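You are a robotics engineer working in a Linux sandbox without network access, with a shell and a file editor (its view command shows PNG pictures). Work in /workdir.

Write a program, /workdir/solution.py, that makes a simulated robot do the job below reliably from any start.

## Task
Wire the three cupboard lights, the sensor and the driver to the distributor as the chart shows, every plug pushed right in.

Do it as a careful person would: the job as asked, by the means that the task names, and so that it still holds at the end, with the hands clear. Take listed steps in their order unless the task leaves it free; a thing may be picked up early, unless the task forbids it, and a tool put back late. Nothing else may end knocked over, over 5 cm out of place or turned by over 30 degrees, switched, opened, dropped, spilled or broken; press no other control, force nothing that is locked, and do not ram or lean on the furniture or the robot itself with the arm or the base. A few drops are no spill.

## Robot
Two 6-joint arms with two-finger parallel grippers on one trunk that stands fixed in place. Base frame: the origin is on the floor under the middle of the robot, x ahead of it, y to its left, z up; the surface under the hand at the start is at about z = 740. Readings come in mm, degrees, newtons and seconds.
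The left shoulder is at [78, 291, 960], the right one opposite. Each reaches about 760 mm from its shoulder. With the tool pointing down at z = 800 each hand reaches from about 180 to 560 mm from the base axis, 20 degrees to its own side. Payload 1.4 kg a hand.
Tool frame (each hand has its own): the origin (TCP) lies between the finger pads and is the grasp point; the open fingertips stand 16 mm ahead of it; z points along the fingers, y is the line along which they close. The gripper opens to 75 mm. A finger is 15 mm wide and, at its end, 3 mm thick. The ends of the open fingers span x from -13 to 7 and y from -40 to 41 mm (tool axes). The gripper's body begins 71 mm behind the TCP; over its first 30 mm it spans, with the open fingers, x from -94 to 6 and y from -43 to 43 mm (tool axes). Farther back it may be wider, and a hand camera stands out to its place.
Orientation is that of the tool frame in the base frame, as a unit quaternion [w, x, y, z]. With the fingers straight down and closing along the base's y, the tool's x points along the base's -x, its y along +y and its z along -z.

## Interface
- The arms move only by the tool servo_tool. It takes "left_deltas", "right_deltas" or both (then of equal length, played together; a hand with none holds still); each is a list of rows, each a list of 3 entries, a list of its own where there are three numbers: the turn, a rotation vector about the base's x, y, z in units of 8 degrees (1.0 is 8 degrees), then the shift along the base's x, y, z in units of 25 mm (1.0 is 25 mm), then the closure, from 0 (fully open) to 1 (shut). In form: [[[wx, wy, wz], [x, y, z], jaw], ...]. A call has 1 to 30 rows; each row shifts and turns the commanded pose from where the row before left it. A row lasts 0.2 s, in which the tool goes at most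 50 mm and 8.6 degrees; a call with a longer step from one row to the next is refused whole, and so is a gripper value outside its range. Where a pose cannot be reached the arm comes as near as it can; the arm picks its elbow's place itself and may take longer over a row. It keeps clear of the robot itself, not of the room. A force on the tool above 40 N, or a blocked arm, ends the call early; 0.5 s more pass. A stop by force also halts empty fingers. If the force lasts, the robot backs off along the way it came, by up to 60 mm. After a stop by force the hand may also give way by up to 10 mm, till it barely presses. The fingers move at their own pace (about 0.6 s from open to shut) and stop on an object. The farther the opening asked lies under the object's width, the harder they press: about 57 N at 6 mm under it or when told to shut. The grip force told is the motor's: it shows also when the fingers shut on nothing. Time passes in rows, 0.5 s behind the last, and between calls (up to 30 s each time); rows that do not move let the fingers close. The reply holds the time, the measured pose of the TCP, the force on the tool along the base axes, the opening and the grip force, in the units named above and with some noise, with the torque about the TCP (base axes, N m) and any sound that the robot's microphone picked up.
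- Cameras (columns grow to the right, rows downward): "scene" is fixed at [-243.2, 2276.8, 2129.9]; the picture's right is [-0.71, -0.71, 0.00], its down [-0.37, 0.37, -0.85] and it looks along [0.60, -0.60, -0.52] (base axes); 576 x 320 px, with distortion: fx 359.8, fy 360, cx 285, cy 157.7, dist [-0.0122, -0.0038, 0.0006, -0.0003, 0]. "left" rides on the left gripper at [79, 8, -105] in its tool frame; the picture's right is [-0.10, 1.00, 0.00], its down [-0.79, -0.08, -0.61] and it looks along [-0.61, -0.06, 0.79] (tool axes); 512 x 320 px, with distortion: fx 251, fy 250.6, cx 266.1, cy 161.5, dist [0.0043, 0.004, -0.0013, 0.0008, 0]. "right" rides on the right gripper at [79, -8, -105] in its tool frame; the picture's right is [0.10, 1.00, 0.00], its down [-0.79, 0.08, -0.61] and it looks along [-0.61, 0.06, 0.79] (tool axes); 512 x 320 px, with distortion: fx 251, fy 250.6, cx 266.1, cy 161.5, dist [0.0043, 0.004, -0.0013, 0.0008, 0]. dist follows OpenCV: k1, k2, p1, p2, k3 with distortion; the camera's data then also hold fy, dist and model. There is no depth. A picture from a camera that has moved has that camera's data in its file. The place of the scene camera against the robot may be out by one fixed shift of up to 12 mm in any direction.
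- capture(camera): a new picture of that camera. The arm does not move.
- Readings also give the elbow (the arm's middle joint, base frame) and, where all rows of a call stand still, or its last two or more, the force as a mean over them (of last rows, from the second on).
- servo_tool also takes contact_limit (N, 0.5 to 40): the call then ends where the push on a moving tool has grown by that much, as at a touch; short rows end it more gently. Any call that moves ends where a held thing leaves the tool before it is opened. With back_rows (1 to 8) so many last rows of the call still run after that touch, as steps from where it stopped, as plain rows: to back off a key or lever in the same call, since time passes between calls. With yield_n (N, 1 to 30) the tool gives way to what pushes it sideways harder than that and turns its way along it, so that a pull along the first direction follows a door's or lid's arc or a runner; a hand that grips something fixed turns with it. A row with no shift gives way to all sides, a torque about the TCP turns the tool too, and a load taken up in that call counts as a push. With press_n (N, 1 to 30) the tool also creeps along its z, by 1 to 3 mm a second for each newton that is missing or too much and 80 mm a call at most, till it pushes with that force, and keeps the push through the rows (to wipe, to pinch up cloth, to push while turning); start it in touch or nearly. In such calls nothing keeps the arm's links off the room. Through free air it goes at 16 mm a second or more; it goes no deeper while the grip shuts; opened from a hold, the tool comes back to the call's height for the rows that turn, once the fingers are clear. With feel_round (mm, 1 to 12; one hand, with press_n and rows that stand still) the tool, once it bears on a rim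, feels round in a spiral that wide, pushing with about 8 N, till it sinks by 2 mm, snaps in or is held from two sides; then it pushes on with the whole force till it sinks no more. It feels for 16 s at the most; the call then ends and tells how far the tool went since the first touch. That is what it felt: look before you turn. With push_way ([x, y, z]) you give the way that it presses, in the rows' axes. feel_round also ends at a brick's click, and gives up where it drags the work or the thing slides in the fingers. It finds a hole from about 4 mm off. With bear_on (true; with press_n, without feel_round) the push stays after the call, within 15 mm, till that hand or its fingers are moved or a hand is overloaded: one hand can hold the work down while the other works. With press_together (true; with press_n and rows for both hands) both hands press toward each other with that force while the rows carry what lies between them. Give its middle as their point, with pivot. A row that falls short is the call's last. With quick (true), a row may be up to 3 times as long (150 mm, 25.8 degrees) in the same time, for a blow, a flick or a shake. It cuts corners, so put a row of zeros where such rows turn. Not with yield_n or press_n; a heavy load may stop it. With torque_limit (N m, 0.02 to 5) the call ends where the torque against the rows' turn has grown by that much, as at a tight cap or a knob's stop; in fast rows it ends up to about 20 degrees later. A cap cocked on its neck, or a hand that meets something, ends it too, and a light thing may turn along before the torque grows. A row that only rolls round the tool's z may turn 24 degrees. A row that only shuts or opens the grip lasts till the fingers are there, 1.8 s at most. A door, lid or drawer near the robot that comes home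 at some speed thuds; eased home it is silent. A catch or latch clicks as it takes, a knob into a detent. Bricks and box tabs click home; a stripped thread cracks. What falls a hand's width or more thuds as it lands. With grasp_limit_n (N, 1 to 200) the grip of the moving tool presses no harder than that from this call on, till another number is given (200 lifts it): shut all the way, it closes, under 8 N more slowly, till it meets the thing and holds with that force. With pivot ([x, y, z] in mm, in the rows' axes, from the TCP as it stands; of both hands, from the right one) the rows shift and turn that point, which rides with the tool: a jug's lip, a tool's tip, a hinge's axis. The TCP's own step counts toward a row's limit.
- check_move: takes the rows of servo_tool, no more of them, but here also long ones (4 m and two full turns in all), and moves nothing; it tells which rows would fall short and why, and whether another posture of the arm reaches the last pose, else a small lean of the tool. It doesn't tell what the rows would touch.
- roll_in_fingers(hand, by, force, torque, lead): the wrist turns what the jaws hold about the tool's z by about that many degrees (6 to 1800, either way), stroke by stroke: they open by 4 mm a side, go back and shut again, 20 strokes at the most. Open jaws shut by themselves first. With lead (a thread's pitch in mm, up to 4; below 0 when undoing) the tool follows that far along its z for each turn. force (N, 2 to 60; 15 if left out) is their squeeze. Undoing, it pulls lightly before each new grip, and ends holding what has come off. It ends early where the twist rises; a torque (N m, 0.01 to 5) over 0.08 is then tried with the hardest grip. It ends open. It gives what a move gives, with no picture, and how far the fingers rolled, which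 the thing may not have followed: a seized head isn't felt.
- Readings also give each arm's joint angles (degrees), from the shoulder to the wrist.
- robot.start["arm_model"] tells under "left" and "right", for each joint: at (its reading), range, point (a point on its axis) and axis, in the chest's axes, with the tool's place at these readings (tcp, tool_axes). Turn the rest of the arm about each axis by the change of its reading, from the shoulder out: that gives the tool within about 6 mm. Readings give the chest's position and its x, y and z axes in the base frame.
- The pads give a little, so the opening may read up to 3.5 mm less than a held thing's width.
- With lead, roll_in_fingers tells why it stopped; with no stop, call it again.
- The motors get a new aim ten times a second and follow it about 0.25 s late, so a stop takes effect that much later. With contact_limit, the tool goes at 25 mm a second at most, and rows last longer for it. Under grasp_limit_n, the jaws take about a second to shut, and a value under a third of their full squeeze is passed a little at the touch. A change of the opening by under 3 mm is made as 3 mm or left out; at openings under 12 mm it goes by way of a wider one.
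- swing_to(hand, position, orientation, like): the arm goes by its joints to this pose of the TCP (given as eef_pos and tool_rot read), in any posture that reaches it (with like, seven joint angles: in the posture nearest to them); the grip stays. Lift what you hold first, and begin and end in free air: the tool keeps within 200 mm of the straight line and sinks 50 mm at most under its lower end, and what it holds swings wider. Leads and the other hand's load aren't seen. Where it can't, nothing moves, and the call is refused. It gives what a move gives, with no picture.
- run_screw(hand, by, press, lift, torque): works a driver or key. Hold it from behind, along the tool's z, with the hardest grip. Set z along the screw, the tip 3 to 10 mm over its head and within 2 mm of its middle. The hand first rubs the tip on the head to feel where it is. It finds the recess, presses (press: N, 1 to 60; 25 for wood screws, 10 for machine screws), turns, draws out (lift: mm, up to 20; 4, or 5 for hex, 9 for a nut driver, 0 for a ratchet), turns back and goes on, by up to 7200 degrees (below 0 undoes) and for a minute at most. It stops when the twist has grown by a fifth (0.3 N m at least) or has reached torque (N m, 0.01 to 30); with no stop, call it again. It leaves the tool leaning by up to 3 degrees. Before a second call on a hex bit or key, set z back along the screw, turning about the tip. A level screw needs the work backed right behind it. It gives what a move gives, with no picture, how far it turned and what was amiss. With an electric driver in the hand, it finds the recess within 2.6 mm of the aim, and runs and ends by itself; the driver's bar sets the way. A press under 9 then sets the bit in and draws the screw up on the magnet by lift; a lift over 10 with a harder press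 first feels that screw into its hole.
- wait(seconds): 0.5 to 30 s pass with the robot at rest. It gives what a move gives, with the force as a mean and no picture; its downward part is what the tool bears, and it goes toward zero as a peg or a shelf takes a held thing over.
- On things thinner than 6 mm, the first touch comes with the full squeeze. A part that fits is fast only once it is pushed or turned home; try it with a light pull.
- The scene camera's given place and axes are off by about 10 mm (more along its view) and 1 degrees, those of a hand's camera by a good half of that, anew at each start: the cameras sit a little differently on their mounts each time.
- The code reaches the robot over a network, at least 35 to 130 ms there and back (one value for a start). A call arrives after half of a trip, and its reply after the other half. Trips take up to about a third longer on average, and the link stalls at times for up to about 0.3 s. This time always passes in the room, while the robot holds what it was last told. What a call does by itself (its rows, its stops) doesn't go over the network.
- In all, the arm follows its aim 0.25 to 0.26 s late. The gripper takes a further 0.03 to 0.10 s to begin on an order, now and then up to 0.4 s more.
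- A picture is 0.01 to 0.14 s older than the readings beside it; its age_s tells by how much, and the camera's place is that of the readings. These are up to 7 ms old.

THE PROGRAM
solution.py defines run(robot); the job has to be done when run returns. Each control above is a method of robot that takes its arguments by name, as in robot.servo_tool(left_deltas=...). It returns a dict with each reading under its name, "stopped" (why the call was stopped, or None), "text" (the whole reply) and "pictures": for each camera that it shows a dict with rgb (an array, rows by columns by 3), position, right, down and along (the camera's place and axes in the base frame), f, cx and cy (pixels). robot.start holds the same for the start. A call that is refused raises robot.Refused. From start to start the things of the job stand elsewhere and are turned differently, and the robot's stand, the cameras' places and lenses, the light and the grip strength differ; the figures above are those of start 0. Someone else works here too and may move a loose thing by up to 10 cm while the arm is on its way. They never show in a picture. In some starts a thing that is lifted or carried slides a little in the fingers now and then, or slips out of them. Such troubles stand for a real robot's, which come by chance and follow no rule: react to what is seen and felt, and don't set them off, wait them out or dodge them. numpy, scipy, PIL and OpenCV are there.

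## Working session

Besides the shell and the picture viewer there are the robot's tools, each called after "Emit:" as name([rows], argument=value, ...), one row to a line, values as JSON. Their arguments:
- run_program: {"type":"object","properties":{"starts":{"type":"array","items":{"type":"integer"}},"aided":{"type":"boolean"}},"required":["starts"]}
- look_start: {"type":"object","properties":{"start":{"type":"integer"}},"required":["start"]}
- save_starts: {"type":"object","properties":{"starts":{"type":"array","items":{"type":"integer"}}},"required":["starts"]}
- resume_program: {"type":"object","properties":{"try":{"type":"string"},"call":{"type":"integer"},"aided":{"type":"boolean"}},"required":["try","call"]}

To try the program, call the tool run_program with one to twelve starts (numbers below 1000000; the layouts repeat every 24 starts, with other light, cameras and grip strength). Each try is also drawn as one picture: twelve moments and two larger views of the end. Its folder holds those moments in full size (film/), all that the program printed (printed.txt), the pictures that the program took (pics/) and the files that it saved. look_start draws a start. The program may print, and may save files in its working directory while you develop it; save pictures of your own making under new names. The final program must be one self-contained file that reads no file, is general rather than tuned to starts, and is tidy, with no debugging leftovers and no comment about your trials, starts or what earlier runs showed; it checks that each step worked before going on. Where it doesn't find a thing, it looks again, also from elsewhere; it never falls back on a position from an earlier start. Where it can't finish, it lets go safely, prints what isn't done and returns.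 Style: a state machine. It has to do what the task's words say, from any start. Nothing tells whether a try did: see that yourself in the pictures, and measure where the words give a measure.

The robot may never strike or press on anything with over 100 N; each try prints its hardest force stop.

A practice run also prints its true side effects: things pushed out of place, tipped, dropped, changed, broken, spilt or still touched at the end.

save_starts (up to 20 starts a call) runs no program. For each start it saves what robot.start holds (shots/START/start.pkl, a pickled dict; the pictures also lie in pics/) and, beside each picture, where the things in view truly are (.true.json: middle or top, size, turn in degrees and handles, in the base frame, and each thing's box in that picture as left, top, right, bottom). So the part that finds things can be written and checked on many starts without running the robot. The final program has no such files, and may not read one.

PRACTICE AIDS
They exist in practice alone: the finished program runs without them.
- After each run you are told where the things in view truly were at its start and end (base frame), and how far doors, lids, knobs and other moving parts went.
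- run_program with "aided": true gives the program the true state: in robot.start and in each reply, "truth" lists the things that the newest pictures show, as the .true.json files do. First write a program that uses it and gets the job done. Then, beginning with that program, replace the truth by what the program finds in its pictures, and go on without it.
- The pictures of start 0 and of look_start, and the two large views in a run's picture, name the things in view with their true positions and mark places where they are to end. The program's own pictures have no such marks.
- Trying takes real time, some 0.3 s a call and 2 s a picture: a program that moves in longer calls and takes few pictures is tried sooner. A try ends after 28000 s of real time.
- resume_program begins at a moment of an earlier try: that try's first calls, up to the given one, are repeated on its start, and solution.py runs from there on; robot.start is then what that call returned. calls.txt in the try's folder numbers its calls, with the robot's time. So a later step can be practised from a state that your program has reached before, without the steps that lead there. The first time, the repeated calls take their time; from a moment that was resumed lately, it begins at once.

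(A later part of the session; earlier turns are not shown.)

```bash
cd /workdir && wc -l src/*.py dev/hooks.py && ls
```

```text
   213 src/a_geometry.py
   150 src/b_arm.py
   194 src/c_calibration.py
   168 src/d_motion.py
   145 src/e_board.py
    73 src/f_chart.py
   220 src/g_leads.py
   204 src/h_plans.py
   107 src/i_wiring.py
   367 src/z_job.py
    73 dev/hooks.py
  1914 total
dev
pics
runs
shots
solution.py
src
start0
view
```

```bash
cd /workdir && cat src/z_job.py dev/hooks.py
```

```text
# ----------------------------------------------------------------------------------------------------------------
# The job
# ----------------------------------------------------------------------------------------------------------------

# Hand poses for the first look round, as (x, y on the arm's own side, z, heading to that side, tilt).
OVERVIEW = ((300, 330, 960, 0, -5), (330, 150, 980, 0, 10), (370, 220, 950, 0, 28), (380, 20, 950, -20, 22),
            (290, 60, 920, -30, 0))
SOCKETS = (*LAMPS, *TERMINALS.values())
LIFT, CARRY = 24.0, 52.0
FLEX = 0.35  # mm that the hand seems to advance for each newton that it pushes with
PROBES = ((0.0, 0.0), (0.0, -2.5), (0.0, 2.5), (2.2, 0.0), (-2.2, 0.0))  # (left, up) from where the socket should be
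STEADY_PUSH, PUSHES = 10.0, (4.0, 7.0, 10.0, 13.0, 16.0, 19.0, 22.0, 25.0)  # N; above the steady one in pulses
SURE_PAIRING = 25.0
DETOUR = 5.0  # a direct plan that costs more than this is weighed against laying the plug down first
MOST_SETBACKS = 5


class State(enum.Enum):
    SURVEY = "find the board and calibrate the arms"
    CHART = "read the chart"
    SCAN = "find the loose plugs"
    CHOOSE = "choose the next plug"
    INSPECT = "look closely at the plug"
    PICK = "pick up the plug"
    LAY = "lay the plug down"
    INSERT = "plug it in"
    VERIFY = "check all sockets"
    RECOVER = "let go and get clear"
    FINISH = "withdraw"
    DONE = "done"


class Job:
    """The state machine: each state's method does its step, checks it and returns the next state."""

    def __init__(self, robot):
        self.rig = Rig(robot)
        self.arms = self.rig.arms
        self.views = [View(robot.start["pictures"][arm.hand], arm) for arm in self.arms]
        self.board = self.wiring = self.table = None
        self.end = self.socket = self.anchor = self.plan = self.grip = None
        self.may_insert = self.stow = False
        self.setbacks = self.doubts = 0

    def run(self):
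        state = State.SURVEY
        while state is not State.DONE:
            note("==", state.name)  #DBG
            try:
                state = getattr(self, state.name.lower())()
            except Trouble as trouble:
                print(f"Could not {state.value}: {trouble}.")
                note("TROUBLE", state.name, trouble)  #DBG
                self.setbacks += 1
                state = (State.DONE if state is State.FINISH else State.FINISH if self.setbacks > MOST_SETBACKS + 2
                         else State.RECOVER)
        self.report()

    def report(self):
        if not self.wiring:
            print("Not done: nothing is wired.")
        elif self.wiring.loose():
            print("Not done: these plugs are not in:", ", ".join(end.colour for end in self.wiring.loose()) + ".")
        else:
            print("Done: all nine plugs are in.")

    # Looking

    def behold(self, ahead, left, height, swing, tilt, distance, arms=None):
        """A view of a place in the board's frame, by the arm on that side if it can, or None."""
        point = self.board.place(ahead, left, height)
        arms = arms or sorted(self.arms, key=lambda arm: -arm.side * point[1])
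        return self.rig.behold(arms, point, self.board.heading + swing, tilt, distance)

    def vary(self, spread):
        """An offset that differs after each setback, so that a second look comes from elsewhere."""
        return spread * math.sin(2.4 * self.setbacks)

    def look_round(self, arm):
        """Views of the table with open fingers, from which the camera's mount is found."""
        arm.set_gap(FULL_GAP)
        views = []
        for x, y, z, heading, tilt in OVERVIEW:
            self.rig.reach(arm, vec(x + self.vary(20.0), arm.side * (y + self.vary(40.0)), z),
                           tool_axes(arm.side * heading + self.vary(12.0), tilt))
            views.append(self.rig.look(arm))
        groups = [views] + [list(group) for group in itertools.combinations(views, 2)]
        if arm.eye is arm.told_eye and not any(find_mount(arm, group) for group in groups):
            raise Trouble(f"the {arm.hand} fingertips do not stand out in the pictures")
        return views

    def survey(self):
        views = self.views[:2] + [view for arm in self.arms for view in self.look_round(arm)]
        survey = Survey(self.arms)
        for view in views:
            view.update()
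            survey.add(view)
        survey.fit()
        self.board, likeness = Board.find(views)
        note("board", self.board.origin, self.board.heading, likeness)  #DBG
        if likeness < 0.4:
            raise Trouble("the board is not in sight")
        for arm in self.arms[::-1]:
            arm.set_gap(0.0)
            sights = [(-65, left, SOCKET_HEIGHT, 0, 30, 183) for left in (260, 130, 0, -100)]
            sights += [(-120, -50, TABLE, -85, 20, 235), (-100, 80, TABLE, -50, 20, 235), (-95, 285, TABLE, 45, 20, 235),
                       (-120, 380, TABLE, 80, 20, 235), (-190, 300, TABLE, 0, 0, 235), (-150, 80, TABLE, 0, 0, 235)]
            for ahead, left, height, swing, tilt, distance in sights:
                view = self.behold(ahead, 30.0 + arm.side * left, height, arm.side * swing, tilt, distance, [arm])
                if view:
                    views.append(view)
                    survey.add(view)
        agreeing = survey.fit()
        sighted = self.board.refine(views, SOCKETS)
        note("survey", agreeing, sighted, *[arm.model for arm in self.arms])  #DBG
        if min(agreeing) < 150 or sighted < 8:
            raise Trouble("too few marks and sockets are seen")
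        self.views = views
        return State.CHART

    def chart(self):
        readings = []
        for arm in self.arms:
            arm.set_gap(FULL_GAP)
        for left, swing, tilt, distance in ((220, 0, 52, 450), (205, 10, 58, 400), (240, -10, 55, 420), (220, 20, 50, 470)):
            view = self.behold(195.0, left + self.vary(40.0), TABLE + 110.0, swing + self.vary(8.0), tilt, distance)
            reading = view and read_chart(view, self.board, self.views)
            note("chart", reading)  #DBG
            if reading and reading in readings:
                self.wiring = Wiring(self.board, reading)
                return State.SCAN
            readings.append(reading)
        raise Trouble("no two readings agree")

    def scan(self):
        spots = [(-65, 370), (-180, 370), (-180, 160), (-65, 160), (-65, -50), (-180, -50), (-180, -260), (-65, -260)]
        for arm in self.arms:
            arm.set_gap(0.0)
        views = [self.behold(ahead + self.vary(15.0), left + self.vary(35.0), TABLE, self.vary(15.0), 0.0, 235.0)
                 for ahead, left in (spots[::-1] if self.arms[0] in self.rig.parked else spots)]
        self.table = Scan([view for view in views if view], self.board)
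        self.wiring.update(self.table)
        return State.CHOOSE

    # Deciding

    def choose(self):
        if not self.wiring.loose():
            return State.VERIFY
        leads, margin = self.wiring.leads()
        note("margin", margin, self.wiring.misfit[np.triu_indices(6, 1)].round())  #DBG
        if margin < SURE_PAIRING and self.doubts < 3:
            self.doubts += 1
            raise Trouble("it is not clear which white plugs share a lead")
        work = [(end, socket, lead) for lead in leads for end, socket in lead if end.socket is None]
        current = work[0][2]
        low, high = sorted((current[0][1], current[-1][1]))
        looped = [end for end, socket, _ in work if end.colour not in (WHITE, current[0][0].colour) and low < socket < high]
        astray = [(end, socket, lead) for end, socket, lead in work if end.in_sight and end.handled < 2 and
                  (self.is_crowded(end) or end in looped and abs(self.wiring.where(end)[1] - socket) > 70.0)]
        self.end, self.socket, lead = astray[-1] if astray else work[0]
        self.may_insert, self.stow = lead is current and len(astray) < 2, self.end in looped
        if not self.end.in_sight:
            raise Trouble(f"a {self.end.colour} plug is not in sight")
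        other = next((end for end, _ in lead if end is not self.end), None)
        if other is None or other.socket is not None:
            self.anchor = self.board.place(-45.0, other.socket if other else DRIVER, TABLE), True
        else:
            self.anchor = other.plug.place(-HALF_LENGTH - TAIL) if other.in_sight else None, False
        self.make_plan()
        return State.INSPECT

    def is_crowded(self, end):
        ahead, left = self.wiring.where(end)
        return ahead > CROWDED and PLATE[1] - 10.0 < left < PLATE[2]

    def planner(self, plug):
        others = [end.plug for end in self.wiring.loose() if end is not self.end and end.in_sight]
        return Planner(self.arms, self.board, plug, self.socket, others, self.wiring.seated(), self.end.failures)

    def make_plan(self, sure=True):
        end, planner = self.end, self.planner(self.end.plug)
        self.plan = cheapest([planner.direct(end.plug)] if self.may_insert and sure else [])
        if self.plan.cost > DETOUR:
            detour = planner.detour(planner.grips(), planner.places(self.table, *self.anchor, self.stow))
            self.plan = detour if detour.cost + 1.0 < self.plan.cost else self.plan
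        if not self.plan:
            raise Trouble(f"no hand can take the {end.colour} plug")
        p, g = self.plan, self.plan.grip  #DBG
        note("plan", end.colour, self.board.local(end.plug.centre)[:2].round(), round(end.plug.heading), "to", self.socket, g.arm.hand, "cost", round(p.cost, 1), "z", g.tool[:, 2], "rev" * int(g.tool[1, 1] < 0), "wedge" * g.wedged, "along", round(g.hold.along), "roll", p.roll, "goal", p.goal and (self.board.local(p.goal.centre)[:2].round().tolist(), round(p.goal.heading)))  #DBG

    def inspect(self):
        end, grip = self.end, self.plan.grip
        grip.arm.set_gap(grip.hold.gap)
        view = self.rig.behold([grip.arm], end.plug.centre, heading_of(grip.pose(end.plug)[1][:, 1]) - 90.0, 3.0, 205.0)
        if view:
            near = [plug for plug in Scan([view], self.board).plugs(end.colour, end.plug.centre, 45.0)
                    if plug.fit > 0.8 * LEAST_FIT[end.colour] and norm(plug.centre - end.plug.centre) < 30.0]
            note("inspect", [((p.centre - end.plug.centre) @ end.plug.axes, round(wrap(p.heading - end.plug.heading), 1), round(float(p.fit), 2), round(float(p.surety), 2)) for p in near])  #DBG
            if not near:
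                raise Trouble(f"the {end.colour} plug is not where it was")
            end.see(min(near, key=lambda plug: norm(plug.centre - end.plug.centre) - 10.0 * plug.fit))
            self.make_plan(sure=end.plug.surety > 0.6 or end.handled > 2)
        return State.PICK

    # Handling

    def pick(self):
        rig, end, grip = self.rig, self.end, self.plan.grip
        arm, plug, ahead = grip.arm, end.plug, self.board.axes[:, 0]
        tcp, tool = grip.pose(plug)
        end.failures[grip.hold.cost] += 1
        arm.set_gap(grip.hold.gap)
        over = tcp + (9.0 * UP - 3.0 * ahead if grip.wedged else 13.0 * UP)
        rig.reach(arm, over + 6.0 * UP, tool)
        rig.move(arm, (over, tool), speed=5.0)
        rig.settle(arm, over, tool, (1.8, 1.0, 1.2 if grip.wedged else 2.5), plug.axes)
        if grip.wedged:
            rig.move(arm, (over + 6.0 * ahead, tool), speed=2.0)
            tcp = tcp + 1.5 * ahead
        rig.move(arm, (tcp, tool), speed=3.5)
        note("down", (arm.true_pose()[0] - tcp) @ plug.axes, arm.force)  #DBG
        if arm.true_pose()[0][2] > tcp[2] + 6.0:
            raise Trouble("something lies under the fingers")
        rig.settle(arm, tcp, tool, (3.0, 3.0, 0.9), plug.axes, nudges=2)
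        rig.grip(arm, 0.0)
        at, rot = arm.true_pose()
        note("shut", (at - tcp) @ plug.axes, np.degrees(rotvec_of(rot @ tool.T)), arm.gap, arm.force)  #DBG
        if not grip.is_holding():
            raise Trouble("the fingers did not close on the plug alone")
        self.grip = grip.closed(at, rot, plug)
        self.lift()
        end.failures.clear()
        end.handled += 1
        return State.LAY if self.plan.goal else State.INSERT

    def lift(self):
        """Raises the held plug, drawing it back from under whatever may lie on its nose and away from the board."""
        arm, plug = self.grip.arm, self.grip.below(self.end.plug)
        at, rot = arm.true_pose()
        shift = -18.0 * level(plug.heading)
        shift -= max(0.0, self.board.local(plug.centre + shift)[0] + 35.0) * self.board.axes[:, 0]
        self.rig.move(arm, (at + 0.2 * shift + 7.0 * UP, rot), (at + shift + LIFT * UP, rot), speed=9.0)
        self.grip.check()

    def put_down(self, grip, goal):
        arm = grip.arm
        tcp, tool = grip.pose(goal)
        at, rot = arm.true_pose()
        over = tcp + LIFT * UP - 25.0 * level(goal.heading)
        rise = min(norm(over - at) / 4.0, CARRY - LIFT) * UP
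        self.rig.move(arm, (at + rise, rot), (over + rise, tool), (over, tool), speed=20.0)
        grip.check()
        self.rig.move(arm, (tcp + 6.0 * UP, tool), (tcp - 0.5 * UP, tool), speed=6.0)
        self.end.plug = grip.below(self.end.plug)
        self.let_go(arm)

    def let_go(self, arm):
        self.grip = None
        self.rig.grip(arm, max(arm.gap, OPEN_GAP))
        at, rot = arm.true_pose()
        self.rig.move(arm, (at + LIFT * UP, rot), speed=9.0)

    def lay(self):
        self.put_down(self.grip, self.plan.goal)
        return State.CHOOSE if self.may_insert else State.SCAN

    def line_up(self, out, left=0.0, up=0.0):
        """The hand's pose with the held plug so far out of its socket, and so far off the socket's axis."""
        return self.grip.pose(seat(self.board, self.end.colour, self.socket + left, SOCKET_HEIGHT + up, out, self.plan.roll))

    def insert(self):
        rig, arm, pin = self.rig, self.grip.arm, PIN[self.end.colour]
        at, rot = arm.true_pose()
        rig.move(arm, (at + (CARRY - LIFT) * UP, rot), self.line_up(60.0, 26.0 * arm.side, 28.0), speed=24.0)
        rig.move(arm, self.line_up(32.0, 26.0 * arm.side, 16.0), speed=12.0)
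        self.grip.check()
        offset = self.socket_offset(rig.look(arm))
        rig.move(arm, self.line_up(pin + 16.0, offset[0], 12.0), self.line_up(pin + 8.0, *offset), speed=10.0)
        for probe in PROBES:
            rig.move(arm, self.line_up(pin + 2.5, *(offset + probe)), speed=3.0)
            if self.way_left(offset)[0] < pin - 1.5:
                break
            rig.settle(arm, *self.line_up(pin + 2.5, *(offset + probe)), (1.8, 0.5, 0.5), self.board.axes,
                       self.grip.point(HALF_LENGTH + pin), nudges=8)
            self.grip.check()
            note("probe", probe)  #DBG
            if self.push(offset + probe):
                self.end.socket, self.doubts = self.socket, 0
                self.let_go(arm)
                return State.SCAN if self.wiring.loose() else State.VERIFY
        raise Trouble("the plug does not go home")

    def way_left(self, offset, force=0.0):
        """How far the held plug seems to be from home, as (out, left, up), while the hand pushes with this force."""
        (at, rot), (tcp, tool) = self.grip.arm.true_pose(), self.line_up(0.0, *offset)
        tip = self.grip.point(HALF_LENGTH + PIN[self.end.colour])
        return (at + rot @ tip - tcp - tool @ tip) @ self.board.axes * [-1, 1, 1] + [FLEX * force, 0, 0]

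    def socket_offset(self, view):
        """How far (left, up) the open sockets near the plug's own are seen from where they are reckoned to be."""
        filled = [end.socket for end in self.wiring.ends]
        near = [left for left in SOCKETS if left not in filled and abs(left - self.socket) < 100.0]
        sightings = self.board.sightings(view, near, 4.0)
        note("offsets", [(left, (seen - [left, SOCKET_HEIGHT]).round(1)) for left, seen in sightings])  #DBG
        weights = [1.0 / (1.0 + abs(left - self.socket) / 30.0) for left, _ in sightings]
        return sum((weight * (seen - [left, SOCKET_HEIGHT]) for weight, (left, seen) in zip(weights, sightings)),
                   np.zeros(2)) / (0.25 + sum(weights))

    def push(self, offset):
        """Feeds the pin into the socket and pushes ever harder until the plug snaps home. Tells whether it did."""
        rig, arm, pin = self.rig, self.grip.arm, PIN[self.end.colour]
        tcp, tool = self.line_up(0.0, *offset)
        tip, ahead = self.grip.point(HALF_LENGTH + pin), self.board.axes[:, 0]
        rig.heard, outs = "", []
        rig.move(arm, (tcp, tool), speed=2.0)
        note("  fed", self.way_left(offset, 1.5), arm.force)  #DBG
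        for force in PUSHES:
            steady = min(force, STEADY_PUSH)
            aim, peak = [rig.loaded(arm, tool, tip, each * ahead) for each in (steady, force)]
            stopped = rig.ramp(arm, peak, peak, peak, aim, aim, aim) if force > steady else rig.ramp(arm, aim, aim)
            out, *aside = self.way_left(offset, 0.0 if stopped else steady)
            outs.append(out)
            note("  push", force, self.way_left(offset, steady), arm.force, rig.heard)  #DBG
            on_face = force > 5.0 and out > pin + 0.5 or force > 12.0 and out > max(pin - 2.5, outs[0] - 0.5)
            if "snap" in rig.heard or on_face or norm(aside) > 4.0 + steady / 4.0 or (stopped and "force" in stopped):
                break
        rig.ramp(arm, rig.loaded(arm, tool, tip, 0.0 * ahead), pace=4.0)
        note("  eased", self.way_left(offset), arm.force, arm.gap)  #DBG
        return "snap" in rig.heard

    def verify(self):
        for arm in self.arms:
            arm.set_gap(0.0)
        views = [self.behold(-30.0, left, SOCKET_HEIGHT, 0.0, 0.0, 190.0) for left in (-200, -40, 80, 250)]
        self.wiring.check_seats(Scan([view for view in views if view], self.board))
        return State.SCAN if self.wiring.loose() else State.FINISH

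    def recover(self):
        grip, self.grip = self.grip, None
        if grip and grip.is_holding():
            self.lay_aside(grip)
        for arm in self.arms:
            if arm.true_pose()[0][2] < CRUISE:
                self.let_go(arm)
        if self.setbacks > MOST_SETBACKS:
            return State.FINISH
        return State.SCAN if self.wiring else State.CHART if len(self.views) > 2 else State.SURVEY

    def lay_aside(self, grip):
        """Draws the held plug back from the board and lays it on a clear spot."""
        at, rot = grip.arm.true_pose()
        back = min(CROWDED - 15.0 - self.board.local(grip.below(self.end.plug).centre)[0], 0.0)
        self.rig.follow(grip.arm, self.rig.path(grip.arm, [(at + back * self.board.axes[:, 0], rot)], 5.0))
        grip.check()
        planner = self.planner(grip.below(self.end.plug))
        plan = planner.detour([Plan(0.0, grip)], planner.places(self.table, *self.anchor, False))
        self.put_down(grip, plan.goal or planner.plug)

    def finish(self):
        for arm in self.arms:
            self.rig.park(arm)
        return State.DONE


def run(robot):
    Job(robot).run()
# ---- development hooks ----
import pickle as _pk, time as _tm, traceback as _tb, glob as _gl, os as _os
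_LOG = []; _CALLS = []; _T = [0.0]; _T0 = [0.0]; _LIMIT = 1450
def note(*a):
    _LOG.append(f"[{len(_CALLS)} {_T[0]:.0f}s] " + " ".join(str(x) for x in a))
def _history(folder):
    """start and calls of an earlier try, each picture with the name of its file"""
    start, calls = _pk.load(open(f"{folder}/calls.pkl", "rb"))
    files = sorted([f for f in _gl.glob(f"{folder}/pics/*.png") if not _os.path.basename(f).startswith("000_")], key=lambda f: int(_os.path.basename(f).split("_")[0]))
    own = [p for c in calls if not isinstance(c[2], str) for p in c[2]["pictures"].values() if "file" not in p]
    for p, f in zip(own, files[len(files) - len(own):]):
        p["file"] = f
    return start, calls
class _End(BaseException):
    pass
class _Rec:
    def __init__(s, r, resume=None):
        s._r = r; s._old = []
        s.Refused = r.Refused if r else type("Refused", (Exception,), {})
        if resume:
            s.start, s._old = _history(resume[0]); s._old = s._old[:resume[1]]
        else:
            s.start = r.start
    def __getattr__(s, n):
        def f(**k):
            if len(_CALLS) < len(s._old):
                name, kw, c = s._old[len(_CALLS)]
                if name != n or set(kw) != set(k):
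                    note("DIVERGED", name, list(kw), n, list(k)); print(_LOG[-1]); raise _End()
                _CALLS.append((name, kw, c))
                if isinstance(c, str): raise s.Refused(c)
                _T0[0] = c.get("t", _T0[0])
                r = dict(c); r["pictures"] = {h: dict(p, rgb=cv2.imread(p["file"])[:, :, ::-1].copy()) for h, p in c["pictures"].items()}
            elif s._r is None or _T[0] > _T0[0] + _LIMIT:
                raise _End()
            else:
                try:
                    r = getattr(s._r, n)(**k)
                except s._r.Refused as e:
                    _CALLS.append((n, k, str(e))); raise
                c = dict(r); c["pictures"] = {h: {a: b for a, b in p.items() if a != "rgb"} for h, p in r.get("pictures", {}).items()}
                _CALLS.append((n, k, c))
            _T[0] = r.get("t", _T[0])
            if r.get("stopped"): note("  stopped:", r["stopped"][:110])
            return r
        return f
_VIEWS = {}; _JOB = []
_vi = View.__init__
def _view_init(self, *a):
    _vi(self, *a); self.call = len(_CALLS); _VIEWS[len(_CALLS)] = self
    for k in [k for k in _VIEWS if 0 < k < len(_CALLS) - 40 and _VIEWS[k].rgb is not None and _JOB and _JOB[0].wiring and _VIEWS[k] not in _JOB[0].views and not (_JOB[0].table and _VIEWS[k] in _JOB[0].table.views)]:
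        _VIEWS[k].rgb = _VIEWS[k].log = _VIEWS[k]._open = None
View.__init__ = _view_init
_ji = Job.__init__
def _job_init(self, *a):
    _JOB.append(self); _ji(self, *a)
Job.__init__ = _job_init
def _dump_views(path):
    job = _JOB[0]
    _pk.dump(dict(board=job.board and (job.board.origin, job.board.heading), arms={a.hand: dict(model=a.model, eye=a.eye, hand_margin=a.hand_margin) for a in job.arms},
                  views={k: dict({n: x for n, x in v.__dict__.items() if n not in ("rgb", "log", "_open", "arm")}, hand=v.arm.hand) for k, v in _VIEWS.items() if k}), open(path, "wb"))
_run = run
def run(robot):
    np.set_printoptions(precision=2, suppress=True, linewidth=220)
    rec = _Rec(robot, _RESUME)
    try:
        _run(rec)
    except _End:
        note("TIME LIMIT"); print("dev time limit")
    except Exception:
        note(_tb.format_exc()); print(_tb.format_exc()[-600:])
    note("cpu", _tm.process_time()); _dump_views("views.pkl")
    _pk.dump((dict(rec.start), _CALLS), open("calls.pkl", "wb")); open("log.txt", "w").write("\n".join(_LOG) + "\n")
```

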